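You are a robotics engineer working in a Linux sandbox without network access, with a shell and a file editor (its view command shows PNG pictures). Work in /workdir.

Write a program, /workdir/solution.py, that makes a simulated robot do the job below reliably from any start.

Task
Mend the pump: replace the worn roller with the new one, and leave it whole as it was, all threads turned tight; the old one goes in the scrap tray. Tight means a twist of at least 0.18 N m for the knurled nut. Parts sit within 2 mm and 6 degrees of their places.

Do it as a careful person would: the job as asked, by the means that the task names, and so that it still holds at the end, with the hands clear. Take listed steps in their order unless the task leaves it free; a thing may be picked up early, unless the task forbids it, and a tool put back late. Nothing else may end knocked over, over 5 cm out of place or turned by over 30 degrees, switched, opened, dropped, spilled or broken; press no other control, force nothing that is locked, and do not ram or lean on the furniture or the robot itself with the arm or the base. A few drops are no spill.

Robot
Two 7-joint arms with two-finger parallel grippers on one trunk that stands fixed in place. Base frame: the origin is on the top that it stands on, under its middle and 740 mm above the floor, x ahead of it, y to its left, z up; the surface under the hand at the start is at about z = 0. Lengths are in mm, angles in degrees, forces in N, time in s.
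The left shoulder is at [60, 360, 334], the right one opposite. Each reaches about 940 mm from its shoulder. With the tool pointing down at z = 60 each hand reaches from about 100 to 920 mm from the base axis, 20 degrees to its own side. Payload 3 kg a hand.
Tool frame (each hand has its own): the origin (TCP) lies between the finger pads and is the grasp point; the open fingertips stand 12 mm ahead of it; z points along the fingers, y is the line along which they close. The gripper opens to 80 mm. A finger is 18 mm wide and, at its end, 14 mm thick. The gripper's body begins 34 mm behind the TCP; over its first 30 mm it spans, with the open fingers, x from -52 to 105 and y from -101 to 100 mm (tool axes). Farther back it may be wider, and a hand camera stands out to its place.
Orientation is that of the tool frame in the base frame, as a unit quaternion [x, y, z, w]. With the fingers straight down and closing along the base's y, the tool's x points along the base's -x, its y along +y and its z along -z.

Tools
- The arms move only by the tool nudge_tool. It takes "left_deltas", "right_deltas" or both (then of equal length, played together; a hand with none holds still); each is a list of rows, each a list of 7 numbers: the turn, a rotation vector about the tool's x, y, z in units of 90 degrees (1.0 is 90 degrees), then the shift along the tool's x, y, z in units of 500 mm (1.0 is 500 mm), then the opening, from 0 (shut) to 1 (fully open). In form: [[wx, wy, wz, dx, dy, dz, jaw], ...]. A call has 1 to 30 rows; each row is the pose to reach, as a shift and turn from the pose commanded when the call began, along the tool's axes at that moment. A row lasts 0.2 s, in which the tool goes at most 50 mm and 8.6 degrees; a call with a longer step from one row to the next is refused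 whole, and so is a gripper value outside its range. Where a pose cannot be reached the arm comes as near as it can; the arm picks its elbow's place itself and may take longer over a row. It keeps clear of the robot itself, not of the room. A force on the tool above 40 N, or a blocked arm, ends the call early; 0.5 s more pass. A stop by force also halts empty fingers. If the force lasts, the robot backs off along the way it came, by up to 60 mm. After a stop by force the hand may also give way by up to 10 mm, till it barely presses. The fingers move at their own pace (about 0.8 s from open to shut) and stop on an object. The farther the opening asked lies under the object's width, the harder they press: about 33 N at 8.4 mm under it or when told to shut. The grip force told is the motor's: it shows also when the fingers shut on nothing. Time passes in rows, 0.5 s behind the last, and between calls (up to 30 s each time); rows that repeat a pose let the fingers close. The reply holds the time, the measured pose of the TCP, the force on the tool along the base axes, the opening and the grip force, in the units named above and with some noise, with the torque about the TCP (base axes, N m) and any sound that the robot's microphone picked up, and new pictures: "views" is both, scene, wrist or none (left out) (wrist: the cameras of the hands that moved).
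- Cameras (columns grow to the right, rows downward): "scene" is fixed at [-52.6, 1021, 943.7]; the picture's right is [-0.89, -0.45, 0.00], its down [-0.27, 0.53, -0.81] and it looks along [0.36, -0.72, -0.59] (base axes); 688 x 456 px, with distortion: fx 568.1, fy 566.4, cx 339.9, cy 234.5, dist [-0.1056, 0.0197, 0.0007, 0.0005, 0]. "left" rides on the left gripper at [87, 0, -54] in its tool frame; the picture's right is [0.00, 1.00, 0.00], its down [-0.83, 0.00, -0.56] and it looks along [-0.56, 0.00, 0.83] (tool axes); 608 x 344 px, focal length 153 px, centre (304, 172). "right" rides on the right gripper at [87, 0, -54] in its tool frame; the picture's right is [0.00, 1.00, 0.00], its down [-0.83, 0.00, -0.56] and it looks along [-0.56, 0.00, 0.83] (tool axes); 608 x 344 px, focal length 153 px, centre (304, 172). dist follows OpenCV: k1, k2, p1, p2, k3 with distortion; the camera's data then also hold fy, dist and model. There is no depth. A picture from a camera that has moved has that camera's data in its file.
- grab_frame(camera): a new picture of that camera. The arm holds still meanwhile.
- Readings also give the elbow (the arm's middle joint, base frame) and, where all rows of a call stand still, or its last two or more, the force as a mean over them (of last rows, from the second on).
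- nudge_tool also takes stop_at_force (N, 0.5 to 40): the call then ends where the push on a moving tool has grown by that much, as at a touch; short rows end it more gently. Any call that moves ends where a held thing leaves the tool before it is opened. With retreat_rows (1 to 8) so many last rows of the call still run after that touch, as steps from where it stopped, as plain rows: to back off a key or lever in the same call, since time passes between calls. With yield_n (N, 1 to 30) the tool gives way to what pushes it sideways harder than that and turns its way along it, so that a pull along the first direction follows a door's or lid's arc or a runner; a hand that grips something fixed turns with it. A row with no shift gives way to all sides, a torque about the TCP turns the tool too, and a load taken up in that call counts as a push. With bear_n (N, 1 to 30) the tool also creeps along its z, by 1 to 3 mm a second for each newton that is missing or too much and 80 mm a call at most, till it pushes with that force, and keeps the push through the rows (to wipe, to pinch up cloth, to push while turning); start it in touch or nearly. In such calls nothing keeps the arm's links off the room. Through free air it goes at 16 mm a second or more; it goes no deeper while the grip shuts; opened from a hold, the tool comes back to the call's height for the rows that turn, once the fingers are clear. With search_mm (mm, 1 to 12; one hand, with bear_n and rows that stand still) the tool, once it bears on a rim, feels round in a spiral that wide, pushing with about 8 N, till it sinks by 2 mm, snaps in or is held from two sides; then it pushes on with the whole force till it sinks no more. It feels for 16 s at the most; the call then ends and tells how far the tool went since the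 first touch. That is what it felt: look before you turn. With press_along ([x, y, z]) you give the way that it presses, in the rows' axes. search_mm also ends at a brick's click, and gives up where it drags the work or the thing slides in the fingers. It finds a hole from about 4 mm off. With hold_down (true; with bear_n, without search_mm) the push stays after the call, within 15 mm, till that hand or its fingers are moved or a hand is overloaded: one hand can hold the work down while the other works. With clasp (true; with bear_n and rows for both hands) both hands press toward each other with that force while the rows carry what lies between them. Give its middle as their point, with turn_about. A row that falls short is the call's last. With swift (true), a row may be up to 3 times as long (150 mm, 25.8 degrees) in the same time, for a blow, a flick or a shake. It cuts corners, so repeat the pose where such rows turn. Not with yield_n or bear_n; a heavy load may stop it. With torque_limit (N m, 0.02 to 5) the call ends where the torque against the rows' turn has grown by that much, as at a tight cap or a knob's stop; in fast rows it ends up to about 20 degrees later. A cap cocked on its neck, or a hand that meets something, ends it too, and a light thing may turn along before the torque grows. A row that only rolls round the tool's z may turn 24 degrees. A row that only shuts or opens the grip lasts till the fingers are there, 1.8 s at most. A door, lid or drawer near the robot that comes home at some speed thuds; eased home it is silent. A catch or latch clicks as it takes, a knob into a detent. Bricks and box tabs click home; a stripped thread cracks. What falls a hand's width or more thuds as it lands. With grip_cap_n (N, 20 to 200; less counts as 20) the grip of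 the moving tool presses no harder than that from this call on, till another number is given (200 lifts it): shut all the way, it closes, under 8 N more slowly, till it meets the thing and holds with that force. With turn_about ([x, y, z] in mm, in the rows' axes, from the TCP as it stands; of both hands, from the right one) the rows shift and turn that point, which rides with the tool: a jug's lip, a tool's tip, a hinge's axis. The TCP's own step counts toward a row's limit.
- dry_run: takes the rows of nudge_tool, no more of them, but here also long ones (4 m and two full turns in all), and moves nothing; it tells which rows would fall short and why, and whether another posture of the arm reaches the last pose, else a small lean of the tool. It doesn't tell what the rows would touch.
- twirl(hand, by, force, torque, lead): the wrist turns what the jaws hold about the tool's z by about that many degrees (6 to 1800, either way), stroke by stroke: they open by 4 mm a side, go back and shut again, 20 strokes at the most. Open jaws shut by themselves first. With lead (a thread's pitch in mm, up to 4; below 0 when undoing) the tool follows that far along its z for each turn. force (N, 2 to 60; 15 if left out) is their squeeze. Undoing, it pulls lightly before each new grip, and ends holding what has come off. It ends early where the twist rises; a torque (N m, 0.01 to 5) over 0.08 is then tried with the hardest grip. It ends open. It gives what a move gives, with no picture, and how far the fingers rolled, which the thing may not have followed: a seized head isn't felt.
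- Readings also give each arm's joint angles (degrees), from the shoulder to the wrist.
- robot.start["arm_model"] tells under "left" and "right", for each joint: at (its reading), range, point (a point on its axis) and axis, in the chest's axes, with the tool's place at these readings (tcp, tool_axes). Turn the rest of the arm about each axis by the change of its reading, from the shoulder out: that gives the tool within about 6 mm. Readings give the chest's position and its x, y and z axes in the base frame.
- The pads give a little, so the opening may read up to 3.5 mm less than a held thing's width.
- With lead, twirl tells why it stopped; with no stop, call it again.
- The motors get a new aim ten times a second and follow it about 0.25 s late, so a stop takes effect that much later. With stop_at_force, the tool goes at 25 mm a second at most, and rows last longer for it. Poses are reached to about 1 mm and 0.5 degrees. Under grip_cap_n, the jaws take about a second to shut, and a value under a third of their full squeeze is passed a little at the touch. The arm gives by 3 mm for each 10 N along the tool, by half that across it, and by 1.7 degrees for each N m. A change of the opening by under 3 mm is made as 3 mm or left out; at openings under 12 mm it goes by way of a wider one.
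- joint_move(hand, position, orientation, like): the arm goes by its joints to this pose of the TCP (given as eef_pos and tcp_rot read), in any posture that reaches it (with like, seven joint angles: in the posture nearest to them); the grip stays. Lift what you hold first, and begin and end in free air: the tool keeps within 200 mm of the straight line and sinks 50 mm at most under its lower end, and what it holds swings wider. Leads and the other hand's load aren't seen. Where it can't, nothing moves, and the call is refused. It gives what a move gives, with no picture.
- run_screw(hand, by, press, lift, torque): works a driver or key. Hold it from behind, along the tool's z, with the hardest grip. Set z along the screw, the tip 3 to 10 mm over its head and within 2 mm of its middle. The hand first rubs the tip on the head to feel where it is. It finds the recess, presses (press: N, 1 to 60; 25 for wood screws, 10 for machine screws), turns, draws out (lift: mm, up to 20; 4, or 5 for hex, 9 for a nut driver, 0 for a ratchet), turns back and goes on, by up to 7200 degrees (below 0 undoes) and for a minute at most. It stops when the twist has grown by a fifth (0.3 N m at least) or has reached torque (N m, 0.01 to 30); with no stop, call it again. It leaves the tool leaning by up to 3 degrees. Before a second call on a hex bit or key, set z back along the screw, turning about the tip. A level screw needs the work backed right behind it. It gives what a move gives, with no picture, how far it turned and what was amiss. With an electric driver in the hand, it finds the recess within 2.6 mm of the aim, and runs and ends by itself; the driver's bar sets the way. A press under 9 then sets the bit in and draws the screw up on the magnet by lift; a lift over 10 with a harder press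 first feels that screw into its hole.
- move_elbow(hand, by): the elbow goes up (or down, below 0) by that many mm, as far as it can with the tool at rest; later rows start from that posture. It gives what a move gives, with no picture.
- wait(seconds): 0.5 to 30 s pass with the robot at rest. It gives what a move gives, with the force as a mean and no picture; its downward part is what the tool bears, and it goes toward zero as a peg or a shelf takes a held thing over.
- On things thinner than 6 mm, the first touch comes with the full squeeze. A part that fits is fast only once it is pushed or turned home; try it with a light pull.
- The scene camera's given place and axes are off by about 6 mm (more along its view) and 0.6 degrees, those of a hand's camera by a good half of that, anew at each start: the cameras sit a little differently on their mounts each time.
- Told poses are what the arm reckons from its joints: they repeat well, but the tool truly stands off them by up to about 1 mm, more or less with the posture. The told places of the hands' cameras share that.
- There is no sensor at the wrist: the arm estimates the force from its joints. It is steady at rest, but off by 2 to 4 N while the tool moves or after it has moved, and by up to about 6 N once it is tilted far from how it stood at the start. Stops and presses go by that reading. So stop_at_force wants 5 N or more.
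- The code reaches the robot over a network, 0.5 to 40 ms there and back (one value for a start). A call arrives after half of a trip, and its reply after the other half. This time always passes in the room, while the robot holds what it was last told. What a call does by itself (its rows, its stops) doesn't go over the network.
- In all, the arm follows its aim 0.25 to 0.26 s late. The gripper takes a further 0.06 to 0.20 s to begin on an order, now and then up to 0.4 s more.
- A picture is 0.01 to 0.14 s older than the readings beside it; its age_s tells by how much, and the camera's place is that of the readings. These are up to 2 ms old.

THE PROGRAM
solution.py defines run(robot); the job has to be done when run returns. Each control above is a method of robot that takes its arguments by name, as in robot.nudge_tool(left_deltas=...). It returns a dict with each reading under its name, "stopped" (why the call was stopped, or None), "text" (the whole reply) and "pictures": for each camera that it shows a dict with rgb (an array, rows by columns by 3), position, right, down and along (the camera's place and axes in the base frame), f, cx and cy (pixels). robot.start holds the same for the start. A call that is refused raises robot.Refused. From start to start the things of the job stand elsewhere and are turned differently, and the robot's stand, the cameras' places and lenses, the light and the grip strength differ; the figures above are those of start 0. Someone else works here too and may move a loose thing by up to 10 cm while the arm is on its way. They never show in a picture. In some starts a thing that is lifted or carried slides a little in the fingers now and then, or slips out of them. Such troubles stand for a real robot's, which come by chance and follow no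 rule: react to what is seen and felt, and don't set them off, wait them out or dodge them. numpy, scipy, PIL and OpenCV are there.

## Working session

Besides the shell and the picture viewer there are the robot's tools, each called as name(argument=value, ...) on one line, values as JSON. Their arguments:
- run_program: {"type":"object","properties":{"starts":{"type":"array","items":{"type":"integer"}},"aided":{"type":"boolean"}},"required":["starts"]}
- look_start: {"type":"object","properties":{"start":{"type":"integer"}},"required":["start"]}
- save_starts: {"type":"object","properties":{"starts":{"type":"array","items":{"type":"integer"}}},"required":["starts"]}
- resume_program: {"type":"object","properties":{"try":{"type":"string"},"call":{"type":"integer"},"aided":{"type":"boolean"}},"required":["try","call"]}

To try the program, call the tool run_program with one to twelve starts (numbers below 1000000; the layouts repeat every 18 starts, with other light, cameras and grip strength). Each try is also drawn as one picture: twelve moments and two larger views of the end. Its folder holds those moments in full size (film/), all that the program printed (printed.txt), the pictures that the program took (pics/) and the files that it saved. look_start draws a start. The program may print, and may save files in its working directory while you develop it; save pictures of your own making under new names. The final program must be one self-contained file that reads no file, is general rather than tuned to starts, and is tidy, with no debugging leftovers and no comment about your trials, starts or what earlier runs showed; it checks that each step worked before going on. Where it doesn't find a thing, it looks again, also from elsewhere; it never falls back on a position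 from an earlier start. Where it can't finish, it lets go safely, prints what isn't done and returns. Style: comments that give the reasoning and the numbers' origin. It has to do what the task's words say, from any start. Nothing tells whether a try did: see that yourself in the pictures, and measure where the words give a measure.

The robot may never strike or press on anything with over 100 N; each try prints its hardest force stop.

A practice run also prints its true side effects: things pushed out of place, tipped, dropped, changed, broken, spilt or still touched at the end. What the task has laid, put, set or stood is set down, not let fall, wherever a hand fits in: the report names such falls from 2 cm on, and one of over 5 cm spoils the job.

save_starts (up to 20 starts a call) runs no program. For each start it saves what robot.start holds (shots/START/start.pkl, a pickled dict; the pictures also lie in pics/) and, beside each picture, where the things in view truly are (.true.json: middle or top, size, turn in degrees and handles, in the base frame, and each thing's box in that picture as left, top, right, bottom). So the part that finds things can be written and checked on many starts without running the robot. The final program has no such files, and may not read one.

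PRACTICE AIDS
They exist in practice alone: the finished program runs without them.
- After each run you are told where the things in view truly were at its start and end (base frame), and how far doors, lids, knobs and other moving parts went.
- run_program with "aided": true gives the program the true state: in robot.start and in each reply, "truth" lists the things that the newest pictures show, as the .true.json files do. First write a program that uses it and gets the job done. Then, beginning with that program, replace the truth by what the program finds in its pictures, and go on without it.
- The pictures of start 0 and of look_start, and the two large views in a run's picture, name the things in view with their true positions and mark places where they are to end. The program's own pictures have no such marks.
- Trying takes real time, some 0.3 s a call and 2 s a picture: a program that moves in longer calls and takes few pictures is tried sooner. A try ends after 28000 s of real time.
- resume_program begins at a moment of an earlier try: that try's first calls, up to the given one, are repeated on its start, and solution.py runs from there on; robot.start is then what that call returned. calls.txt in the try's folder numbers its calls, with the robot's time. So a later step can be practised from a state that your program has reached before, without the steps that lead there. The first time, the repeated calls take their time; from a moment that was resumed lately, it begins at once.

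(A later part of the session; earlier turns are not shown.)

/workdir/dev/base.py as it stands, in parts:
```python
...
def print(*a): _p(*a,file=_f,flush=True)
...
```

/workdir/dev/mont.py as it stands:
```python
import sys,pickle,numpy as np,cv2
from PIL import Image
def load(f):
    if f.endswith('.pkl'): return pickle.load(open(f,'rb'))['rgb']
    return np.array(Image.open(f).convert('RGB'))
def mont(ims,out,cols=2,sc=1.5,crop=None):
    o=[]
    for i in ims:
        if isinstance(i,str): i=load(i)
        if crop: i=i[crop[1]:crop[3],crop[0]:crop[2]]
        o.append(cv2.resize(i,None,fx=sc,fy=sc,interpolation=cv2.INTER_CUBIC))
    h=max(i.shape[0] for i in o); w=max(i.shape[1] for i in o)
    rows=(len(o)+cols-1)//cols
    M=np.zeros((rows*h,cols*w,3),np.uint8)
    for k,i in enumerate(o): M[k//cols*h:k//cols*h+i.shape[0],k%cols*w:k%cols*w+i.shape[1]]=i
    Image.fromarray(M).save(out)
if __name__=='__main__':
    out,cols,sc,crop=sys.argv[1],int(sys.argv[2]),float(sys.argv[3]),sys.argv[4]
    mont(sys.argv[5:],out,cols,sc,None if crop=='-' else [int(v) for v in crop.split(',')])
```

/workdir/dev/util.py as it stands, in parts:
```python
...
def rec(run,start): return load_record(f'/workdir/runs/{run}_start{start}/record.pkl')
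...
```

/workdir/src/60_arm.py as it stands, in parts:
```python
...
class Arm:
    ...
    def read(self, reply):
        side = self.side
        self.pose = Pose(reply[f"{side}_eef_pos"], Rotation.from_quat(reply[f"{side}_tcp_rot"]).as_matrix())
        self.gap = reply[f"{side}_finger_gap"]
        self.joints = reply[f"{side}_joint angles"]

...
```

```bash
cd /workdir && sed -n 1,330p src/70_job.py
```

```text
# ------------------------------------------------------------------- the job

HOVER = 180.0       # a part hangs up to 25 mm under the TCP, and the nuts' tops are at 135
CARRY = 215.0       # a move by the joints may sink by 50
HIGH = 330.0        # the leaflet is 265 tall
TIGHT = 0.25        # N m; 0.18 is asked for, and the fingers slip on the knurl at about 0.35
THREAD, PITCH = 6.0, 1.0    # mm from a nut's seat to the end of its thread, and for each turn
# Places to look down from, for the left arm; the right one takes their mirror images.
LOOKOUTS = ((420, 200), (420, -130), (330, 40), (430, 420), (300, -250))


class Job:
    def __init__(self, robot):
        self.arms = [Arm(robot, "left"), Arm(robot, "right")]
        self.scene = Scene()

    # -------------------------------------------------------- getting about

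    def rise(self, height):
        arm = self.arm
        if arm.pose.p[2] < HOVER - 20:
            arm.move(at_height(arm.pose, HOVER), step=25)
        if arm.pose.p[2] < height - 5:
            arm.move(arm.within_reach(at_height(arm.pose, height)))

    def travel(self, goal):
        """Goes up, across over everything, and down to a pose that is itself in free air."""
        arm = self.arm
        if flat_distance(arm.pose.p, goal.p) > 30 or angle_between(arm.pose, goal) > 20:
            obstacles = self.scene.obstacles()
            tall = obstacles[obstacles[:, 2] > 140]
            clear = all(clearance(at_height(tool, CARRY - 20), arm.opening, tall, arm.load) > 20
                        for tool in arm.path(goal, 30)[:-1])
            height = CARRY if clear else HIGH
            self.rise(height)
            arm.swing(arm.within_reach(at_height(goal, max(goal.p[2], height))))
        if not arm.is_at(goal, 3, 1.5):
            arm.move(goal, step=30)

    def park(self):
        self.rise(HIGH)
        self.arm.park(self.scene.pump.pose.p)

    def best_arm(self, *points, keep=10.0):
        """The present arm if it has that margin at all the points, else the better one."""
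        return max(self.arms, key=lambda arm: min(arm.margin(*points), keep + 1) + 5 * (arm is self.arm))

    def serves(self, arm, point):
        """Whether an arm reaches a point, or comes about as near to it as the other one does."""
        return arm.margin(point) > min(max(other.margin(point) for other in self.arms), -9) - 5

    def use(self, arm):
        """Goes on with this arm."""
        if arm is not self.arm:
            self.park()
            self.arm = arm
            arm.circle(0)
            self.scene.map_table(next(self.lookouts()))
        if not arm.mount.known:
            self.calibrate()

    # ------------------------------------------------------------ looking

    def observe(self):
        view = self.arm.look()
        return view, self.scene.update(view)

    def lookouts(self):
        """Yields views of the table from high up, one place after another."""
        for x, y in LOOKOUTS:
            self.rise(HIGH)
            self.arm.swing(hand_pose((x, y * self.arm.sign, HIGH), 0, 34))
            view = self.arm.look()
            view.tints()
            self.scene.update(view)
            yield view

    def survey(self):
        """Finds pump, tray and new roller, maps the free table from at least three places, and picks an arm."""
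        scene, idle = self.scene, self.arms[1]
        idle.circle(75 * idle.sign)
        views = []
        for view in self.lookouts():
            views.append(view)
            scene.track(scene.new, view)
            missing = [thing.name for thing in (scene.pump, scene.tray, scene.new) if thing.pose is None]
            if len(views) >= 3 and not missing:
                break
        else:
            raise Trouble("not found: " + ", ".join(missing))
        for view in views:
            scene.map_table(view)
        places = [self.place_of(nut).p for nut in scene.nuts]
        arm = self.best_arm(*places, scene.new.pose.p, scene.tray.pose.p, keep=60)
        self.use(arm if arm.margin(*places) > 20 else self.best_arm(scene.pump.pose.p, keep=200))
        for arm in self.arms:
            if arm is not self.arm:
                arm.park(scene.pump.pose.p)

    def calibrate(self):
        """Finds how the hand camera truly sits, from five views round the pump."""
        arm, pump = self.arm, self.scene.pump
        for _ in range(3):
            views = []
            for z, spin in ((260, 90), (170, 90), (170, 30), (170, -30), (170, -90)):
                point = arm.within_reach(hand_pose(pump.pose.p + z * UP, 0)).p
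                self.travel(hand_pose(point, arm.easy_yaw(point) + spin))
                views.append(self.observe()[0])
            pose, share = fit(views, pump.solids, at_height(pump.pose, 0), STANDING, (), (8, 6, 4, 3, 2, 2), arm.mount)
            if share > 0.7:
                pump.pose, arm.mount.known = pose, True
                return
            arm.mount.error[:] = 0
            self.find(pump)
        raise Trouble("the views of the pump do not agree")

    def find(self, thing):
        """Looks for a thing that is not where it was, from high up."""
        if not any(self.scene.track(thing, view) for view in self.lookouts()):
            raise Trouble(f"the {thing.name} is nowhere to be seen")

    def approach(self, thing, goal):
        """Goes over a pose that was planned for a thing. Returns the view from there, unless the thing has moved."""
        before = thing.pose
        self.travel(at_height(goal, HOVER))
        view, seen = self.observe()
        if thing not in seen and not self.scene.track(thing, view):
            self.find(thing)
        elif is_near(thing.pose, before):
            return view
        return None

    def over_pump(self, plan):
        """Goes over the pose that `plan` gives on the pump, till a view from there finds the pump in place."""
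        for _ in range(5):
            view = self.approach(self.scene.pump, plan())
            if view:
                return view
        raise Trouble("the pump does not stay in one place")

    def lift_of(self, part):
        """How far over its seat a part is, as a view from above shows it; infinite if it is not there."""
        scene = self.scene
        view = self.over_pump(lambda: self.arm.pose)
        scene.set_mounted(part, False)
        others = [(scene.pump.solids, scene.pump.pose)]
        scene.set_mounted(part, True)
        guesses = [raised(self.place_of(part), z) for z in (0, 3, 6)]
        pose, share = best_fit(view, part.solids, guesses, (0.2, 0.2, 10, 0, 0, 0), others)
        return pose.p[2] - self.place_of(part).p[2] if share >= part.trust else np.inf

    def recover(self, part):
        """Finds a part that has got away: back on its pins or studs, or wherever it has fallen."""
        arm, scene = self.arm, self.scene
        part.held = part.pose = None
        arm.set_fingers(part.opening)
        arm.call("wait", seconds=3)     # it bounces and rolls
        self.rise(HOVER)
        scene.set_mounted(part, flat_distance(arm.pose.p, self.place_of(part).p) < 20)
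        part.lift = self.lift_of(part) if part.mounted else np.inf
        part.fallen = part.lift > THREAD + 5
        if part.fallen:
            scene.set_mounted(part, False)
            if not scene.track(part, self.observe()[0]):
                self.find(part)

    # ------------------------------------------------------- taking hold

    def place_of(self, part):
        return self.scene.pump.pose @ part.seat

    def lean_for(self, arm, part):
        """The hand's pitch on a part: none, but on a nut out of reach enough to bring the wrist back into it."""
        if part not in self.scene.nuts:
            return 0.0
        radius = arm.polar(self.place_of(part).p)[1]
        excess = radius - np.clip(radius, NEAR, FAR)
        # Each degree moves the wrist by 2.3 mm at the ends of a stroke; from 15 on the camera would meet the pump.
        return 0.0 if abs(excess) < 5 else float(-np.sign(excess) * np.clip(abs(excess) / 2.3, 5, 15))

    def turns_at_pump(self, arm, part):
        """The hand's yaws on a part, in its own frame, that the wrist can take at the part's place."""
        yaws = np.arange(90, 450, part.period or 180)
        rolls = [abs(arm.roll(self.place_of(part) @ part.grasp(yaw))) for yaw in yaws]
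        return [yaw for roll, yaw in sorted(zip(rolls, yaws)) if roll < ROLL_RANGE]

    def close_on(self, part, grasp):
        """Comes in round a part along the fingers and shuts them. Tells whether it is held."""
        arm = self.arm
        start = backed(grasp, -grasp.inverse()(arm.pose.p)[2])
        arm.settle(start)
        if not arm.feel(grasp) and arm.is_at(grasp, 5, 3):
            arm.settle(grasp)
            arm.set_fingers(0)
            if arm.holds(part):
                return True
            arm.set_fingers(part.opening)
        arm.move(start, step=15)
        return False

    def note_held(self, part, pose):
        """Notes that the part, which lay at this pose, is now in the middle between the pads."""
        held = self.arm.pose.inverse() @ pose
        held.p[1] -= held((0, 0, part.grip))[1]
        self.arm.load, part.held, part.fallen = part, held, not is_upright(pose)
        self.scene.set_mounted(part, False)

    def take_off(self, part, target):
        """Takes a part off its pins or studs, if possible with an arm that also reaches the target."""
        point = self.place_of(part).p
        arm = self.best_arm(point, target, keep=5)
        self.use(arm if arm.margin(point) > 0 else self.best_arm(point))
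        if part in self.scene.nuts:
            return self.unscrew(part)
        arm = self.arm
        for _ in range(2):
            arm.set_fingers(part.opening)
            yaw = self.turns_at_pump(arm, part)[0]
            self.over_pump(lambda: self.place_of(part) @ part.grasp(yaw))
            place = raised(self.place_of(part), part.lift)
            if self.close_on(part, place @ part.grasp(yaw)):
                self.note_held(part, place)
                if arm.feel(at_height(arm.pose, part.entry + part.grip + 5), force=30):
                    raise Trouble(f"the {part.name} sticks on the pump")
                return
        raise Lost(f"the {part.name} could not be gripped")

    def plan_grasp(self, arm, part, pose, obstacles):
        """An arm's best grasp on a loose part, and its merit: up to 20 for room, less strain and extra handling."""
        if is_upright(pose):
            fitting, lean = self.turns_at_pump(arm, part), self.lean_for(arm, part)
            options = [(pose @ part.grasp(yaw, pitch), 50 * (pitch != lean) + 30 * (part.period and yaw not in fitting))
                       for pitch in (lean, 15, -15, 30) for yaw in np.arange(90, 450, part.period or 15)]
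        else:
            options = [(tool, PITCH_UP - PITCH_DOWN - gain) for tool, gain in part.tipped_grasps(pose)]
        best, most = None, -np.inf
        for tool, cost in sorted(((tool, cost + arm.strain(tool)) for tool, cost in options), key=lambda o: o[1]):
            room = min(clearance(tool, part.opening, obstacles), 20) if 20 - cost > most else 0
            if room > 1 and room - cost > most:
                best, most = tool, room - cost
        return best, most

    def pick_up(self, part, target):
        """Takes a loose part, if possible with an arm that also reaches the target."""
        def plan(arm):
            return self.plan_grasp(arm, part, part.pose, self.scene.obstacles(part))

        for _ in range(8):
            # Each change of arms, and each handing over by way of the table, is one more chance to lose it.
            self.use(max(self.arms, key=lambda a: plan(a)[1] + 25 * (a is self.arm) + 60 * self.serves(a, target)))
            arm, (grasp, _) = self.arm, plan(self.arm)
            if grasp is None:
                raise Trouble(f"there is no room for the hand round the {part.name}")
            arm.set_fingers(part.opening)
            if not self.approach(part, backed(grasp, 40)):
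                continue
            grasp, before = plan(arm)[0], part.pose
            if grasp is None:
                continue
            self.travel(at_height(backed(grasp, 40), HOVER))
            # A last look with the fingertips just short of it.
            if arm.feel(backed(grasp, 40), step=10) or not self.scene.track(part, arm.look()):
                continue
            if is_near(part.pose, before) and self.close_on(part, part.pose @ before.inverse() @ grasp):
                self.note_held(part, part.pose)
                arm.move(raised(arm.pose, 30), step=10)
                return
        raise Trouble(f"the {part.name} could not be picked up")

    def measure_hold(self, part, view):
        """Finds how the part sits in the fingers. The pads fix its y; it may slide or swing between them."""
        view, spread = view.from_tool(), (2, 0.3, 1, 0.5, 2, 4 if part.period else 0)
        stayed = fit([view], part.solids, part.held, spread)
        slid = best_fit(view, part.solids, [Pose((x, 0, z), turn("y", swing)) @ part.held for x in (-4, 0, 4)
                                            for z in (0, 3, 6, 9) for swing in (-16, -8, 0, 8, 16)], spread)
        pose, share = slid if slid[1] > stayed[1] + 0.1 else stayed
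        if share >= part.trust:
            part.held = pose

    def bring(self, part, target, well_held=lambda: True):
        """Gets a part upright into the hand of an arm that reaches the target, by way of the table if need be."""
        for _ in range(7):
            if part.mounted:
                self.take_off(part, target)
            elif part.held is None:
                self.pick_up(part, target)
            arm = self.arm if self.serves(self.arm, target) else self.best_arm(target)
            if arm is self.arm and not part.fallen and well_held():
                return
            self.set_aside(part, arm, target)
        raise Trouble(f"the {part.name} could not be brought to its place")

    # ------------------------------------------------------ putting down

    def tool_for(self, part, point, spin):
        """The tool's pose with the held part at a point, as upright as the hand's pitch allows.

        The wrist is rolled by `spin` from its middle.
        """
        hold = part.held.inverse()
        excess = hand_pitch(hold) - np.clip(hand_pitch(hold), PITCH_DOWN, PITCH_UP)
        tool = part.resting(hold.R @ turn("y", -excess) @ hold.R.T) @ hold
        return Pose.level(*point, self.arm.easy_yaw(point) + spin - hand_yaw(tool)) @ tool

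    def free_spot(self, part, taker, near, avoid):
        """The tool's pose at the nearest place on the table with room to set the part down and to take it again."""
        arm, scene, obstacles = self.arm, self.scene, self.scene.obstacles(part)
        # The wall behind the table, and the shoulders, are given a wide berth.
        points = [p for p in FLOOR[::2, ::2][scene.free[::2, ::2]]
                  if p[0] < 550 and all(flat_distance(p, a.shoulder) > 280 for a in self.arms)
                  and min(arm.margin(p), taker.margin(p)) > 40 and all(flat_distance(p, a) > 60 for a in avoid)
                  and not is_over(scene.pump, p, (130, 100)) and not is_over(scene.tray, p, (90, 75))]
        best, most = None, -60.0
        for point in sorted(points, key=lambda p: flat_distance(p, near)):
            for spin in (0, 30, -30, 60, -60, 90, -90, 120, -120):
                tool = self.tool_for(part, point, spin)
                room = clearance(tool, part.opening, obstacles, part)
                merit = min(room, 30) - 10 - arm.strain(tool)
                if room > 5 and merit > most:
                    merit = min(merit, self.plan_grasp(taker, part, part.settled(tool @ part.held), obstacles)[1])
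                    if merit > 13:
                        return tool
                    if merit > most:
                        best, most = tool, merit
        if best is None:
            raise Trouble(f"no room on the table for the {part.name}")
        return best
```

```bash
cd /workdir && sed -n 331,600p src/70_job.py
```

```text
    def lay_down(self, part, goal):
        """Lowers the held part until it bears, lets go, and sees where it stands.

        Keeps hold, and tells so, if it does not bear at the expected height.
        """
        arm = self.arm
        arm.move(at_height(goal, HOVER))
        if arm.feel(raised(goal, 10), step=10) or not arm.feel(raised(goal, -15), step=2, force=6):
            arm.move(raised(arm.pose, 30), step=15)
            return False
        part.pose = part.settled(goal @ part.held)
        self.release(part)
        if not self.scene.track(part, arm.look()):
            self.recover(part)
        return True

    def release(self, part):
        self.arm.set_fingers(part.opening)
        part.held = None
        self.arm.move(raised(self.arm.pose, 35), step=12)

    def set_aside(self, part, taker, near):
        """Stands the held part on a free piece of table, where the arm `taker` can fetch it."""
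        scene, avoid = self.scene, []
        for _ in range(6):
            spot = self.free_spot(part, taker, near, avoid)
            point = (spot @ part.held).p * (1, 1, 0)
            self.travel(at_height(spot, HOVER))
            view, _ = self.observe()
            self.measure_hold(part, view)
            spot = self.tool_for(part, point, hand_yaw(spot) - self.arm.easy_yaw(point))
            # Someone may have put something there since the table was mapped.
            shown, bare = scene.table_in(view)
            under = (np.abs(Pose.level(*point, hand_yaw(spot)).inverse()(FLOOR)[..., :2])
                     < np.add(part.half, (15, 30))).all(2)
            if ((under & shown & ~bare).sum() <= 2 and clearance(spot, part.opening, scene.obstacles(part), part) > 3
                    and self.lay_down(part, spot)):
                return
            avoid.append(point)
        raise Trouble(f"the {part.name} could not be set down")

    def put_by(self, part):
        """Takes a part off the pump and stands it on the table."""
        point = self.place_of(part).p
        self.bring(part, point)
        self.set_aside(part, self.arm, point)

    def plan_scrap(self, part):
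        """The tool's pose for standing a roller in the tray: near its middle, with room for the hand."""
        tray, obstacles = self.scene.tray, self.scene.obstacles(part)
        points = tray.pose([(x, y, TRAY_FLOOR) for x in (-20, 0, 20) for y in (-8, 0, 8)])
        return max((self.tool_for(part, point, spin) for point in points for spin in range(-120, 121, 15)),
                   key=lambda tool: min(clearance(tool, part.opening, obstacles), 14) - self.arm.strain(tool) / 2
                   - flat_distance(tool.p, tray.pose.p) / 10)

    def scrap(self, part):
        """Takes a roller off the pump and stands it in the tray."""
        tray = self.scene.tray
        for _ in range(6):
            self.bring(part, tray.pose.p)
            view = self.approach(tray, self.plan_scrap(part))
            if view:
                self.measure_hold(part, view)
                goal = self.plan_scrap(part)
                self.travel(at_height(goal, HOVER))
                if self.lay_down(part, goal) and is_over(tray, part.pose.p, (55, 40)):
                    return
        raise Trouble(f"the {part.name} could not be stood in the tray")

    # ----------------------------------------------------------- fitting

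    def plan_fit(self, part):
        """The tool's pose with the held part at its place; turned as it was, if the wrist allows."""
        place, hold = self.place_of(part), part.held.inverse()
        if part in self.scene.nuts:
            return self.tool_for(part, place.p, self.stroke(part)[0])
        if not part.period:
            # The fingers pass between the two good rollers and the hose only when they close along x.
            return min((place @ Pose.level(0, 0, 0, yaw - hand_yaw(hold)) @ hold for yaw in (90, 270)),
                       key=self.arm.strain)
        tools = [place @ Pose.level(0, 0, 0, spin) @ hold for spin in range(0, 360, part.period)]
        return tools[0] if abs(self.arm.roll(tools[0])) < ROLL_RANGE + 10 else min(tools, key=self.arm.strain)

    def put_on(self, part, lift):
        """Threads the part onto its pins or studs, down to about `lift` mm over its seat."""
        def well_held():
            return abs(hand_pitch(part.held.inverse()) - self.lean_for(self.arm, part)) < 6

        for attempt in range(7):
            self.bring(part, self.place_of(part).p, well_held)
            arm = self.arm
            self.measure_hold(part, self.over_pump(lambda: self.plan_fit(part)))
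            if not well_held():
                continue
            goal = self.plan_fit(part)
            above = raised(goal, part.entry - part.seat.p[2] + 6)
            arm.move(above, step=15)
            arm.settle(above, 0.35)
            arm.feel(raised(goal, -4), step=2)
            if arm.pose.p[2] > goal.p[2] + lift + 2.2 and attempt:
                arm.play([arm.pose] * 3, bear_n=10, search_mm=4)
            if arm.pose.p[2] <= goal.p[2] + lift + 2.2:
                self.release(part)
                self.scene.set_mounted(part, True)
                return
            arm.feel(at_height(arm.pose, above.p[2] + 2), force=30)
            if attempt % 2:
                self.set_aside(part, arm, goal.p)   # for a fresh grip
        raise Trouble(f"the {part.name} does not go onto the pump")

    def install(self, part, lift=0.0):
        """Puts a part on, and sees that it has come down to `lift` mm over its seat."""
        for _ in range(3):
            self.put_on(part, lift)
            part.lift = min(self.lift_of(part), lift + 5)
            if part.lift < lift + 1.7:
                return
        raise Trouble(f"the {part.name} does not sit down in its place")

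    # -------------------------------------------------------------- nuts

    def stroke(self, nut):
        """The middle of the wrist's strokes on a nut, as a roll, and their length in degrees.

        A leaning hand has to keep its lean pointing at the shoulder, or near that.
        """
        return (-self.arm.sign * ROLL_MIDDLE, 100.0) if self.lean_for(self.arm, nut) else (0.0, 160.0)

    def nut_grasp(self, nut, way):
        """The tool's pose at the start of a stroke that way (1 undoes)."""
        point = self.place_of(nut).p + (nut.grip + np.clip(nut.lift, 0, THREAD)) * UP
        middle, length = self.stroke(nut)
        return hand_pose(point, self.arm.easy_yaw(point) + middle - way * length / 2, self.lean_for(self.arm, nut))

    def grip_nut(self, nut, way):
        for _ in range(2):
            self.arm.set_fingers(nut.opening)
            self.over_pump(lambda: self.nut_grasp(nut, way))
            if self.close_on(nut, self.nut_grasp(nut, way)):
                return
        raise Lost(f"{nut.name} could not be gripped")

    def turn_nut(self, nut, degrees, **options):
        """Turns the gripped nut and counts its travel. Tells whether the turn was stopped."""
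        arm, before = self.arm, hand_yaw(self.arm.pose)
        stopped = arm.twist(degrees, self.lean_for(arm, nut), **options)
        nut.lift += PITCH * wrap(hand_yaw(arm.pose) - before) / 360
        return stopped

    def regrip(self, nut, way):
        """Opens the fingers, takes the wrist back to the start of its stroke and shuts them again."""
        arm, start = self.arm, self.nut_grasp(nut, way)
        arm.set_fingers(nut.width + 11)
        if not arm.twist(wrap(hand_yaw(start) - hand_yaw(arm.pose)), self.lean_for(arm, nut)):
            arm.settle(start, 1.0)
            arm.set_fingers(0)
        if not arm.holds(nut):
            self.grip_nut(nut, way)

    def unscrew(self, nut):
        """Undoes a nut and ends holding it."""
        arm, length, stops = self.arm, self.stroke(nut)[1], 0
        self.grip_nut(nut, 1)
        while nut.lift < 3 * THREAD and stops < 4:
            stops += bool(self.turn_nut(nut, length))
            # A pull of 8 N tells whether it is off, and does not lift the pump.
            if nut.lift > THREAD + 0.3:
                start = arm.pose
                if not arm.feel(raised(start, 6), step=1):
                    self.note_held(nut, Pose(arm.pose.p - nut.grip * UP))
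                    arm.feel(raised(start, 16), force=15)
                    return
                arm.play([start] * 2)
            self.regrip(nut, 1)
        raise Trouble(f"{nut.name} does not come off")

    def tighten(self, nut):
        """Runs a nut down and turns it tight."""
        length, stops = self.stroke(nut)[1], 0
        self.grip_nut(nut, -1)
        for _ in range(int(THREAD / PITCH * 360 / length) + 25):
            stopped = self.turn_nut(nut, -length, torque_limit=TIGHT)
            # The arm's own friction can feign a stop, so only three in a row at the seat count.
            stops = stops + 1 if stopped and nut.lift < 0.2 else 0
            self.regrip(nut, -1)
            if stops == 3:
                # A new grip can turn the nut back a little, so the last turn goes on till the fingers slip.
                self.turn_nut(nut, -80)
                break
        self.release(nut)
        if stops < 3:
            raise Trouble(f"{nut.name} does not get tight")

    def screw_on(self, nut):
        """Puts a nut on its stud, tightens it, and sees that it has come down to the bridge."""
        self.install(nut, THREAD)
        nut.lift = THREAD
        for _ in range(3):
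            self.tighten(nut)
            nut.lift = min(self.lift_of(nut), THREAD)
            if nut.lift < 1.2:
                return
        raise Trouble(f"{nut.name} does not come down to the bridge")

    # --------------------------------------------------------- the whole

    def steps(self):
        """The repair as the leaflet shows it: what each step is, its method, and its part."""
        scene = self.scene
        return [*((f"take off the {part.name}", self.put_by, part) for part in (*scene.nuts, scene.bridge, scene.plate)),
                ("scrap the worn roller", self.scrap, scene.worn),
                *((f"fit the {part.name}", self.install, part) for part in (scene.new, scene.plate, scene.bridge)),
                *((f"tighten the {nut.name}", self.screw_on, nut) for nut in scene.nuts)]

    def persist(self, step, part):
        """Does a step. If its part gets away, it is found again and the step is taken up from there."""
        for _ in range(4):
            try:
                return step(part)
            except Lost:
                self.recover(part)
        raise Trouble(f"the {part.name} keeps getting away")

    def withdraw(self):
        """Sets down what the hand still holds, and takes the hand away from the work."""
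        arm = self.arm
        with contextlib.suppress(Trouble):
            if arm.load is not None:
                self.set_aside(arm.load, arm, arm.pose.p)
        with contextlib.suppress(Trouble):
            if arm.load is not None:
                arm.feel(at_height(arm.pose, 15))
        with contextlib.suppress(Trouble):
            arm.set_fingers(min(arm.gap + 12, 80))
            self.rise(HIGH)
            arm.circle(90 * arm.sign)


def run(robot):
    job = Job(robot)
    steps = job.steps()
    try:
        job.survey()
        while steps:
            job.persist(*steps[0][1:])
            del steps[0]
    except Trouble as trouble:
        print(f"Stopped: {trouble}. Not done: {'; '.join(step[0] for step in steps)}.")
    job.withdraw()
```

```bash
cd /workdir && ls runs | tail -14; cat dev/lg; dev/lg 018 61 296 335 200 | grep -v ' T ' | cut -c1-220 | head -70
```

```text
017_start49
017_start53
018_start54
018_start55
018_start56
018_start59
018_start61
018_start62
018_start63
018_start64
018_start68
018_start69
018_start70
018_start71
#!/bin/bash
# lg run start from to [width] : compact log lines by call number
awk -v a=$3 -v b=$4 '$1>=a && $1<=b' /workdir/runs/$1_start$2/log.txt | grep -v " T " | sed -E 's/ +/ /g; s/\[ /[/g; s/nudge //; s/ \((left|right) hand\)//; s/hand out of reach, approached as far as the arm can: row [0-9]+/SHORT/; s/the force on the tool changed by as much as was asked.*/TOUCH/; s/\(the readings are from.*//' | cut -c1-${5:-170}
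296 514.9 . l 7 [301.4 -200.4 180. ] y-51.6 t49.9 F [0.5 -0.2 0.1] Tz 0.45 g 42.4/0 q [9 48 4 16] 
297 515.8 . l 2 [301.1 -199.5 215. ] y-51.6 t49.9 F [1.5 0.8 -0.6] Tz 0.49 g 42.4/0 q [9 46 5 16] 
298 519.0 . joint l 0 [286.5 -182.3 214.8] y-51.5 t22.1 F [-1.3 1.4 2.5] Tz -0.11 g 42.4/0 q [58 8 132 -23 35] 
299 520.1 . l 3 [286.3 -181.2 179.9] y-51.5 t21.9 F [-1.5 0.6 -0.2] Tz 0.07 g 42.4/0 q [6 133 -28 39] 
300 520.1 = follow knurled nut 2 view300 ([303.7 -202.7 12.5 y38.8 t90.0] 0.96)
300 520.1 = search knurled nut 2 view300 False [303.7 -202.7 12.5 y38.8 t90.0] 371,-93,0/t0:0.40 379,-103,7/t54:0.54 362,-94,13/t90:0.47 373,-95,18/t180:0.39 296,-193,0/t0:0.61 305,-189,7/t54:0.67 304
301 528.6 . l 13 stop=8.0 [286.9 -181.3 54. ] y-51.5 t22.0 F [-4.5 0.2 0.5] Tz 0.05 g 42.4/0 q [-12 128 -41 55] 
302 528.6 = follow knurled nut 2 view302 ([303.8 -202.9 12.5 y38.6 t90.0] 0.97)
302 528.6 = search knurled nut 2 view302 False [303.8 -202.9 12.5 y38.6 t90.0] 338,-93,0/t0:0.15 350,-91,7/t54:0.15 350,-88,13/t90:0.16 331,-93,18/t180:0.00 296,-192,0/t0:0.44 299,-199,7/t54:0.79 308,
302 528.6 close_on knurled nut 2 [296.3 -193.5 17.0 y128.6 t158.0]
303 532.1 . l 9 stop=8.0 [292.5 -190.2 30.4] y-51.5 t22.1 F [-2.3 2.6 0.6] Tz -0.06 g 42.4/0 q [-12 124 -40 56] the left forearm leant on something, up to 12 N | stopped in row 8: the arm was blocked;
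304 533.2 . l 3 [287.3 -181.2 53.5] y-51.5 t22.1 F [-2.6 1.9 -0.1] Tz -0.03 g 42.4/0 q [-12 128 -41 55] the left forearm leant on something, up to 6 N
304 533.2 = close_on False
305 534.1 . l 2 [287.2 -181.4 53.5] y-51.5 t22.1 F [-2.7 2. -0.1] Tz -0.03 g 42.4/0 q [-12 128 -41 55] 
305 534.1 approach knurled nut 2 [286.9 -181.8 54.1 y128.6 t158.0]
306 535.8 . l 6 [287.6 -181.5 180.5] y-51.5 t22.0 F [0.2 1.2 -1.2] Tz -0.13 g 42.4/0 q [6 132 -28 39] 
307 535.8 = follow knurled nut 2 view307 ([304.1 -202.8 12.5 y38.6 t90.0] 0.95)
307 535.8 = search knurled nut 2 view307 False [304.1 -202.8 12.5 y38.6 t90.0] 296,-193,0/t0:0.62 290,-199,7/t54:0.61 286,-192,13/t90:0.66 299,-197,18/t180:0.65 660,2,0/t0:0.50 658,-4,7/t54:0.58 655,-
308 544.5 . l 13 stop=8.0 [287. -181.8 54. ] y-51.5 t22.0 F [-0.1 0.8 3.4] Tz -0.03 g 42.4/0 q [-11 128 -40 54] 
309 544.5 = follow knurled nut 2 view309 ([304.3 -202.7 12.5 y38.8 t90.0] 0.95)
309 544.5 = search knurled nut 2 view309 False [304.3 -202.7 12.5 y38.8 t90.0] 298,-194,0/t0:0.45 292,-200,7/t54:0.61 285,-195,13/t90:0.61 302,-199,18/t180:0.54 750,-47,0/t0:0.63 727,-45,7/t54:0.53 74
309 544.5 close_on knurled nut 2 [296.8 -193.4 17.0 y128.8 t158.0]
310 547.5 . l 8 stop=8.0 [293.4 -190.6 29.1] y-51.0 t21.9 F [-4.6 1.9 0.2] Tz 0.00 g 42.4/0 q [-12 124 -40 55] the left forearm leant on something, up to 21 N | stopped in row 7: the arm was blocked; 
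311 548.6 . l 3 [287.1 -181.1 54.1] y-51.0 t22.0 F [0.2 -0.2 -0.2] Tz -0.02 g 42.4/0 q [-12 128 -40 54] 
311 548.6 = close_on False
312 549.5 . l 2 [287.2 -181.2 54.1] y-51.0 t22.0 F [0.3 -0.1 -0.2] Tz -0.01 g 42.4/0 q [-12 128 -40 54] 
312 549.5 approach knurled nut 2 [287.4 -181.7 54.1 y128.8 t158.0]
313 551.2 . l 6 [287.3 -181.3 180.1] y-51.5 t22.1 F [-1.1 0.5 -0.6] Tz -0.06 g 42.4/0 q [5 133 -29 40] 
314 551.2 = follow knurled nut 2 view314 ([304.1 -202.4 12.5 y37.8 t90.0] 0.93)
314 551.2 = search knurled nut 2 view314 False [304.1 -202.4 12.5 y37.8 t90.0] 296,-192,0/t0:0.61 290,-199,7/t54:0.63 286,-191,13/t90:0.69 299,-196,18/t180:0.64 666,4,0/t0:0.53 664,-2,7/t54:0.60 660,0
315 559.2 . l 13 stop=8.0 [287.1 -181.8 54.7] y-51.9 t22.0 F [-2. 3.1 0.3] Tz -0.12 g 42.4/0 q [-11 127 -41 55] 
316 559.2 = follow knurled nut 2 view316 ([303.7 -203.1 12.5 y38.0 t90.0] 0.98)
316 559.2 = search knurled nut 2 view316 False [303.7 -203.1 12.5 y38.0 t90.0] 340,-94,0/t0:0.10 354,-92,7/t54:0.16 344,-83,13/t90:0.13 346,-93,18/t180:0.08 296,-193,0/t0:0.40 305,-192,7/t54:0.65 299,
316 559.2 close_on knurled nut 2 [296.3 -193.7 17.0 y128.0 t158.0]
317 563.2 . l 9 stop=8.0 [292.8 -191.7 31.7] y-51.9 t22.3 F [-1.4 1.9 0.7] Tz -0.14 g 42.4/0 q [-12 124 -41 55] the left forearm leant on something, up to 18 N | stopped in row 8: the arm was blocked;
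318 564.3 . l 3 [286.6 -181.4 54.3] y-51.9 t21.9 F [-3.2 1.8 -1.7] Tz -0.09 g 42.4/0 q [-11 128 -41 54] the left forearm leant on something, up to 4 N
318 564.3 = close_on False
319 565.2 . l 2 [286.6 -181.6 54.4] y-51.9 t21.9 F [-3.3 1.8 -1.6] Tz -0.08 g 42.4/0 q [-11 128 -41 54] 
319 565.2 approach knurled nut 2 [287.1 -181.9 54.1 y128.0 t158.0]
320 566.9 . l 6 [288. -181.2 180.3] y-51.9 t21.9 F [-1.9 2.7 -0.6] Tz -0.10 g 42.4/0 q [7 132 -28 39] 
321 566.9 = follow knurled nut 2 view321 ([304.1 -202.7 12.5 y38.6 t90.0] 0.96)
321 566.9 = search knurled nut 2 view321 False [304.1 -202.7 12.5 y38.6 t90.0] 296,-193,0/t0:0.61 290,-200,7/t54:0.67 286,-192,13/t90:0.68 299,-197,18/t180:0.65 660,2,0/t0:0.50 658,-4,7/t54:0.58 651,4
322 575.4 . l 13 stop=8.0 [286.8 -182. 53.7] y-52.0 t22.3 F [-1. 2. 0.8] Tz 0.00 g 42.4/0 q [-12 127 -42 55] 
323 575.4 = follow knurled nut 2 view323 ([303.7 -202.9 12.5 y38.5 t90.0] 0.98)
323 575.4 = search knurled nut 2 view323 False [303.7 -202.9 12.5 y38.5 t90.0] 340,-94,0/t0:0.07 349,-89,7/t54:0.16 346,-85,13/t90:0.12 335,-95,18/t180:0.00 300,-200,0/t0:0.30 304,-203,7/t54:0.25 298,
323 575.4 close_on knurled nut 2 [296.2 -193.5 17.0 y128.5 t158.0]
324 579.1 . l 8 stop=8.0 [292.2 -191.2 31.7] y-51.5 t22.2 F [-1.7 1.7 0.1] Tz -0.09 g 42.4/0 q [-12 124 -41 56] the left forearm leant on something, up to 15 N | stopped in row 7: the arm was blocked;
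325 580.2 . l 3 [287.1 -181.4 54.2] y-51.5 t22.2 F [-2.4 1.3 -0.2] Tz -0.03 g 42.4/0 q [-12 128 -41 55] 
325 580.2 = close_on False
326 581.1 . l 2 [287.1 -181.5 54.2] y-51.5 t22.2 F [-2.2 1.4 -0.3] Tz -0.01 g 42.4/0 q [-12 128 -41 55] 
326 581.1 approach knurled nut 2 [286.9 -181.8 54.1 y128.5 t158.0]
327 582.8 . l 6 [287.2 -181.3 180.2] y-51.6 t21.9 F [0.1 1.2 -0.2] Tz -0.19 g 42.4/0 q [6 132 -28 40] 
328 582.8 = follow knurled nut 2 view328 ([304.2 -202.5 12.5 y38.7 t90.0] 0.97)
328 582.8 = search knurled nut 2 view328 False [304.2 -202.5 12.5 y38.7 t90.0] 374,-94,0/t0:0.45 374,-98,7/t54:0.58 388,-97,13/t90:0.35 376,-92,18/t180:0.46 296,-193,0/t0:0.62 305,-189,7/t54:0.67 286,
329 591.4 . l 13 stop=8.0 [287.1 -182.1 53.6] y-51.6 t21.9 F [-0.1 1.8 1. ] Tz -0.12 g 42.4/0 q [-11 127 -41 55] 
330 591.4 = follow knurled nut 2 view330 ([303.6 -203.1 12.5 y38.0 t90.0] 0.98)
330 591.4 = search knurled nut 2 view330 False [303.6 -203.1 12.5 y38.0 t90.0] 340,-95,0/t0:0.11 344,-84,7/t54:0.14 343,-81,13/t90:0.14 344,-92,18/t180:0.08 295,-193,0/t0:0.47 299,-199,7/t54:0.77 298,
330 591.4 close_on knurled nut 2 [296.2 -193.7 17.0 y128.0 t158.0]
331 595.3 . l 8 stop=8.0 [292.9 -190.9 30.6] y-51.6 t21.9 F [-0.6 1. 1.7] Tz -0.05 g 42.4/0 q [-12 124 -41 55] the left forearm leant on something, up to 19 N | stopped in row 7: the arm was blocked (
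332 596.4 . l 3 [287. -181.8 53.7] y-52.0 t22.0 F [-0.7 2. -0.1] Tz -0.05 g 42.4/0 q [-11 127 -41 55] 
332 596.4 = close_on False
333 597.3 . l 2 [287. -181.8 53.6] y-52.0 t22.0 F [-0.7 2. 0. ] Tz -0.06 g 42.4/0 q [-11 127 -41 54] 
333 597.3 approach knurled nut 2 [287.0 -181.8 54.1 y128.0 t158.0]
334 599.0 . l 6 [286.4 -181.5 179.9] y-52.0 t22.0 F [-2. 1.6 1.2] Tz -0.02 g 42.4/0 q [7 133 -28 39] 
335 599.0 = follow knurled nut 2 view335 ([304.4 -202.7 12.5 y38.4 t90.0] 0.95)
335 599.0 = search knurled nut 2 view335 False [304.4 -202.7 12.5 y38.4 t90.0] 297,-193,0/t0:0.61 303,-187,7/t54:0.67 287,-192,13/t90:0.72 300,-197,18/t180:0.69 662,2,0/t0:0.55 660,-3,7/t54:0.56 656,-
```

```bash
cd /workdir && cat dev/drops.py; cat dev/replay.py dev/views.py dev/util.py
```

```text
import sys,re,glob
exec(open('/workdir/dev/util.py').read())
run=sys.argv[1]
for d in sorted(glob.glob(f'/workdir/runs/{run}_start*')):
    s=int(d.split('start')[1]); R=rec(run,s); L=open(d+'/log.txt').read().split('\n')
    drops=[(j,l) for j,l in enumerate(L) if ' DROP ' in l or ('!! Lost' in l and 'purpose' not in l)]
    for j,l in drops:
        i=int(l.split()[0]); m=re.search(r'DROP (.*) \[(\S+) (\S+) (\S+) y\S+ t(\S+)\]',l)
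        if not m: print(s,l[:120]); continue
        name=m[1]; key={'bridge':'bearing bridge','new roller':'roller'}.get(name,re.sub(r' \d','',name)); p=np.array([float(m[2]),float(m[3])])
        seen=[]
        for k in range(i+3,min(i+16,len(R))):
            if R[k][0]=='grab_frame':
                c=[t for t in R[k][2].get('truth') or [] if t['name']==key and t['centre'][2]<60]
                if c: t=min(c,key=lambda t:np.linalg.norm(t['centre'][:2]-p)); seen.append((tuple(t['centre']),t['tilt']))
        end=next((l2 for l2 in L[j+1:] if ' DROP ' in l2 or '!! Trouble' in l2 or ' END ' in l2),'')
        picks=sum(' pick_up '+name in l2 for l2 in L[j:L.index(end,j+1)])
        first=seen[0] if seen else None
        print(s,i,name[:13].ljust(13),f'z{float(m[4]):.0f} p{180-float(m[5]):.0f}','rest',first and (f'd{np.linalg.norm(first[0][:2]-p):.0f}',first[1]),'moved on' ,seen and round(np.linalg.norm(np.subtract(seen[-1][0],first[0]))),'picks',picks,'|',re.sub(r'.*!! Trouble','',end)[:60] if '!!' in end else '')
"""offline replay of a recorded try with the present source, up to where it diverges"""
exec(open('/workdir/dev/util.py').read())
class Stop(Exception): pass
class Replay:
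    class Refused(Exception): pass
    def __init__(s,R,upto=None): s.R,s.i,s.start,s.upto=R,0,R[0][2],upto or len(R)-1
    def __getattr__(s,name):
        def call(**kw):
            if s.i>=s.upto or s.R[s.i+1][0]!=name: raise Stop(s.i)
            s.i+=1; r=dict(s.R[s.i][2])
            if 'refused' in r: raise s.Refused(r['refused'])
            r['pictures']={c:{**p,'rgb':cv2.imdecode(p['rgb'],-1)} for c,p in r['pictures'].items()}
            return r
        return call
def replay(run,start,upto=None,fn='mend'):
    robot=Replay(rec(run,start),upto); job=Job(robot)
    try: getattr(job,fn)()
    except (Stop,Trouble) as e: pass
    return job,robot
def truth(R,i,name):
    for j in range(i,-1,-1):
        for t in R[j][2].get('truth') or []:
            if t['name']==name: return t
exec(open('/workdir/dev/replay.py').read())
import re
def views_of(run,s):
    R=rec(run,s); log=open(f'/workdir/runs/{run}_start{s}/log.txt').read()
    mounts={'left':Mount(),'right':Mount()}
    for m in re.finditer(r'= calibrate (left|right) (\[.*?\])',log): mounts[m[1]].error=np.array(eval(m[2])); mounts[m[1]].known=True
    last=R[0][2]; out={}
    for i,(n,k,r) in enumerate(R):
        if n=='grab_frame':
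            c=k['camera']; p={**r['pictures'][c]}; p['rgb']=cv2.imdecode(p['rgb'],-1)
            v=View(p,mounts[c],Pose(last[c+'_eef_pos'],Rotation.from_quat(last[c+'_tcp_rot']).as_matrix()),last[c+'_finger_gap']); v.d=p; v.truth=r.get('truth'); v.side=c
            if mounts[c].table_colour is None: v.tints()
            out[i]=v
        elif 'left_eef_pos' in r: last=r
    return R,log,out
if __name__=='__main__':
  ims=[]
  for s in (36,39,40,42,45,47,48,49):
    R,log,V=views_of('017',s)
    for m in re.finditer(r'measure_hold \w+ view(\d+) worn roller grip-point \[(.*?)\].*yaw (\S+)',log):
        v=V[int(m[1])]; held=hand_pose((0,0,25),float(m[3])).inverse()
        res=[]
        for name,sh in (('RED',worn_roller_shape()),('ANY',[cylinder(0,0,10.3,0,26,ANY,spacing=1.5)]),('full',roller_shape())):
            p,sh_=fit([v.from_tool()],sh,held,(2,.3,1,.5,2,0)); res.append(f'{name} {sh_:.2f} {p((0,0,25))}')
        print(s,m[1],*res); ims.append(draw(v.from_tool(),[(sh,p)],sc=4,pad=10))
    n=0
    for i,v in V.items():
        for t in v.truth or []:
            if t['name']=='worn roller' and t['centre'][2]<20 and np.linalg.norm(v.camera().p-t['centre'])<330 and n<2:
                n+=1; res=[]; P=Pose(np.array(t['centre'])-(0,0,13))
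                for name,sh in (('RED',worn_roller_shape()),('ANY',[cylinder(0,0,10.3,0,26,ANY,spacing=1.5)]),('full',roller_shape())):
                    p,sh_=fit([v],sh,P,ROUND); res.append(f'{name} {sh_:.2f} {(p.p-P.p)[:2]}')
                print('   tray',s,i,*res); ims.append(draw(v,[(sh,p)],sc=6,pad=10))
  mont(ims,'/tmp/m.png',8,0.8)
import sys,glob,pickle,json,os
sys.path.insert(0,'/workdir/dev')
from mont import mont
for f in sorted(glob.glob('/workdir/src/*.py')): exec(compile(open(f).read(),f,'exec'))
np.set_printoptions(suppress=True,precision=2,linewidth=200)
def loadview(f,mount):
    d=pickle.load(open(f,'rb'))
    v=View(d,mount,Pose(d['p'],d['R']),d['gap']); v.d=d; return v
def draw(view,items,sc=4,pad=12,box=None,others=(),reach=0):
    """items: (shape,pose)"""
    pts=[]
    for sh,po in items:
        r=outline(view,sh,po,[o for o in list(items)+list(others) if o[0] is not sh or o[1] is not po])
        if len(r): pts.append(view.project(po(r[:,:3])))
    P=np.vstack(pts) if pts else np.array([[0,0],[607,343]])
    if box is None:
        x0,y0=np.maximum(P.min(0)-pad,0).astype(int); x1,y1=np.minimum(P.max(0)+pad,[608,344]).astype(int)
    else: x0,y0,x1,y1=box
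    im=cv2.resize(np.ascontiguousarray(view.d['rgb'][y0:y1,x0:x1]),None,fx=sc,fy=sc,interpolation=cv2.INTER_CUBIC)
    for p in (P-[x0,y0]+.5)*sc-.5 if pts else []:
        cv2.circle(im,(int(p[0]*16),int(p[1]*16)),16,(0,255,255),-1,cv2.LINE_AA,4)
    return im
def load_record(path):
    out=[]
    with open(path,'rb') as f:
        while True:
            try: n,k,r=pickle.load(f)
            except (EOFError,pickle.UnpicklingError): return out
            out.append((n,k,r))
def rec(run,start): return load_record(f'/workdir/runs/{run}_start{start}/record.pkl')
def rgb_of(r): return [cv2.imdecode(p['rgb'],-1) for p in r['pictures'].values()][0]
```

```bash
cd /workdir && ls runs/018_start61 runs/018_start61/film; dev/lg 018 61 0 30 150 | grep -E "calibrate|search" | head -12; grep -E "^30[0-3] " runs/018_start61/log.txt | grep " T " | cut -c1-600; python3 - <<'E'
exec(open('/workdir/dev/util.py').read())
R=rec('018',61)
print(R[303][2]['text'])
E
```

```text
runs/018_start61:
calls.txt
film
film.png
log.txt
pics
printed.txt
record.pkl
solution.py

runs/018_start61/film:
00_0s.png
01_26s.png
02_64s.png
03_89s.png
04_114s.png
05_145s.png
06_208s.png
07_264s.png
08_326s.png
09_405s.png
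10_559s.png
11_656s.png
 4 7.2 = search pump view4 False None 545,193,-0/t0:0.27
 4 7.2 = search scrap tray view4 True [375.1 -36.5 0.0 y145.9 t0.0] 375,-36,0/t0:0.83
 4 7.2 = search new roller view4 True [435.0 192.4 0.0 y0.0 t0.0] -50,516,0/t0:0.35 -50,596,0/t0:0.16 -51,671,0/t0:0.17 435,192,0/t0:0.94
 6 10.3 = search pump view6 False None 
 8 12.4 = search pump view8 True [204.9 57.4 -3.5 y-93.6 t0.1] 205,57,-4/t0:0.91
 15 28.1 calibrate
 19 34.0 = search scrap tray view19 False [380.8 -39.9 0.0 y145.0 t0.0] 382,-42,0/t0:0.57
 27 43.5 = search scrap tray view27 False [380.8 -39.9 0.0 y145.0 t0.0] 386,-41,0/t0:0.48
300  520.1      T media pump [209.0, 55.0, 65.0] -94.0 0; roller [439.0, 191.0, 13.0] 145.0 0; roller plate [203.0, 55.0, 116.0] -94.0 0; bearing bridge [209.0, 55.0, 121.0] -94.0 0; knurled nut [361.0, 179.0, 9.0] -55.0 0; knurled nut [297.0, -196.0, 13.0] 38.0 90; worn roller [185.0, 56.0, 89.0] -94.0 0; scrap tray None -34.0 ; scrap tray [379.0, -40.0, 15.0] -34.0 0
302  528.6     T media pump [209.0, 55.0, 65.0] -94.0 0; roller [439.0, 191.0, 13.0] 145.0 0; roller plate [203.0, 55.0, 116.0] -94.0 0; bearing bridge [209.0, 55.0, 121.0] -94.0 0; knurled nut [361.0, 179.0, 9.0] -55.0 0; knurled nut [297.0, -196.0, 13.0] 38.0 90; worn roller [185.0, 56.0, 89.0] -94.0 0; scrap tray None -34.0 ; scrap tray [379.0, -40.0, 15.0] -34.0 0
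time_s: 532.1
left_eef_pos: [292.5, -190.2, 30.4]
left_tcp_rot: [0.427, 0.884, -0.082, 0.173]
left_ft_force: [-2.3, 2.6, 0.6]
left_torque: [-0.29, -0.12, -0.06]
left_finger_gap: 42.4
left_grasp_force: 0.1
left_joint angles: [74.8, 37.4, -12.5, 124.0, -40.5, -2.9, 55.5]
left_elbow: [145.2, 118.1, 536.1]
right_eef_pos: [-95.2, -793.3, 379.6]
right_tcp_rot: [0.536, 0.844, 0.0, -0.002]
right_ft_force: [0.4, 0.9, -0.2]
right_torque: [-0.11, 0.18, 0.07]
right_finger_gap: 41.8
right_grasp_force: 0.1
right_joint angles: [-107.2, -17.0, -2.3, 129.9, -0.9, 67.2, -44.2]
right_elbow: [61.1, -345.9, 660.0]
left joints allow a turn about the tool's z of: [290.0, -160.0]
the left forearm leant on something, up to 12 N
chest position: [-0.1, -0.0, 334.0]
chest axes: [[1.0, 0.0, 0.0], [0.0, 1.0, 0.0], [0.0, 0.0, 1.0]]
stops so far: 1
stopped in row 8 (left hand): the arm was blocked; the commanded pose is now the measured one
```

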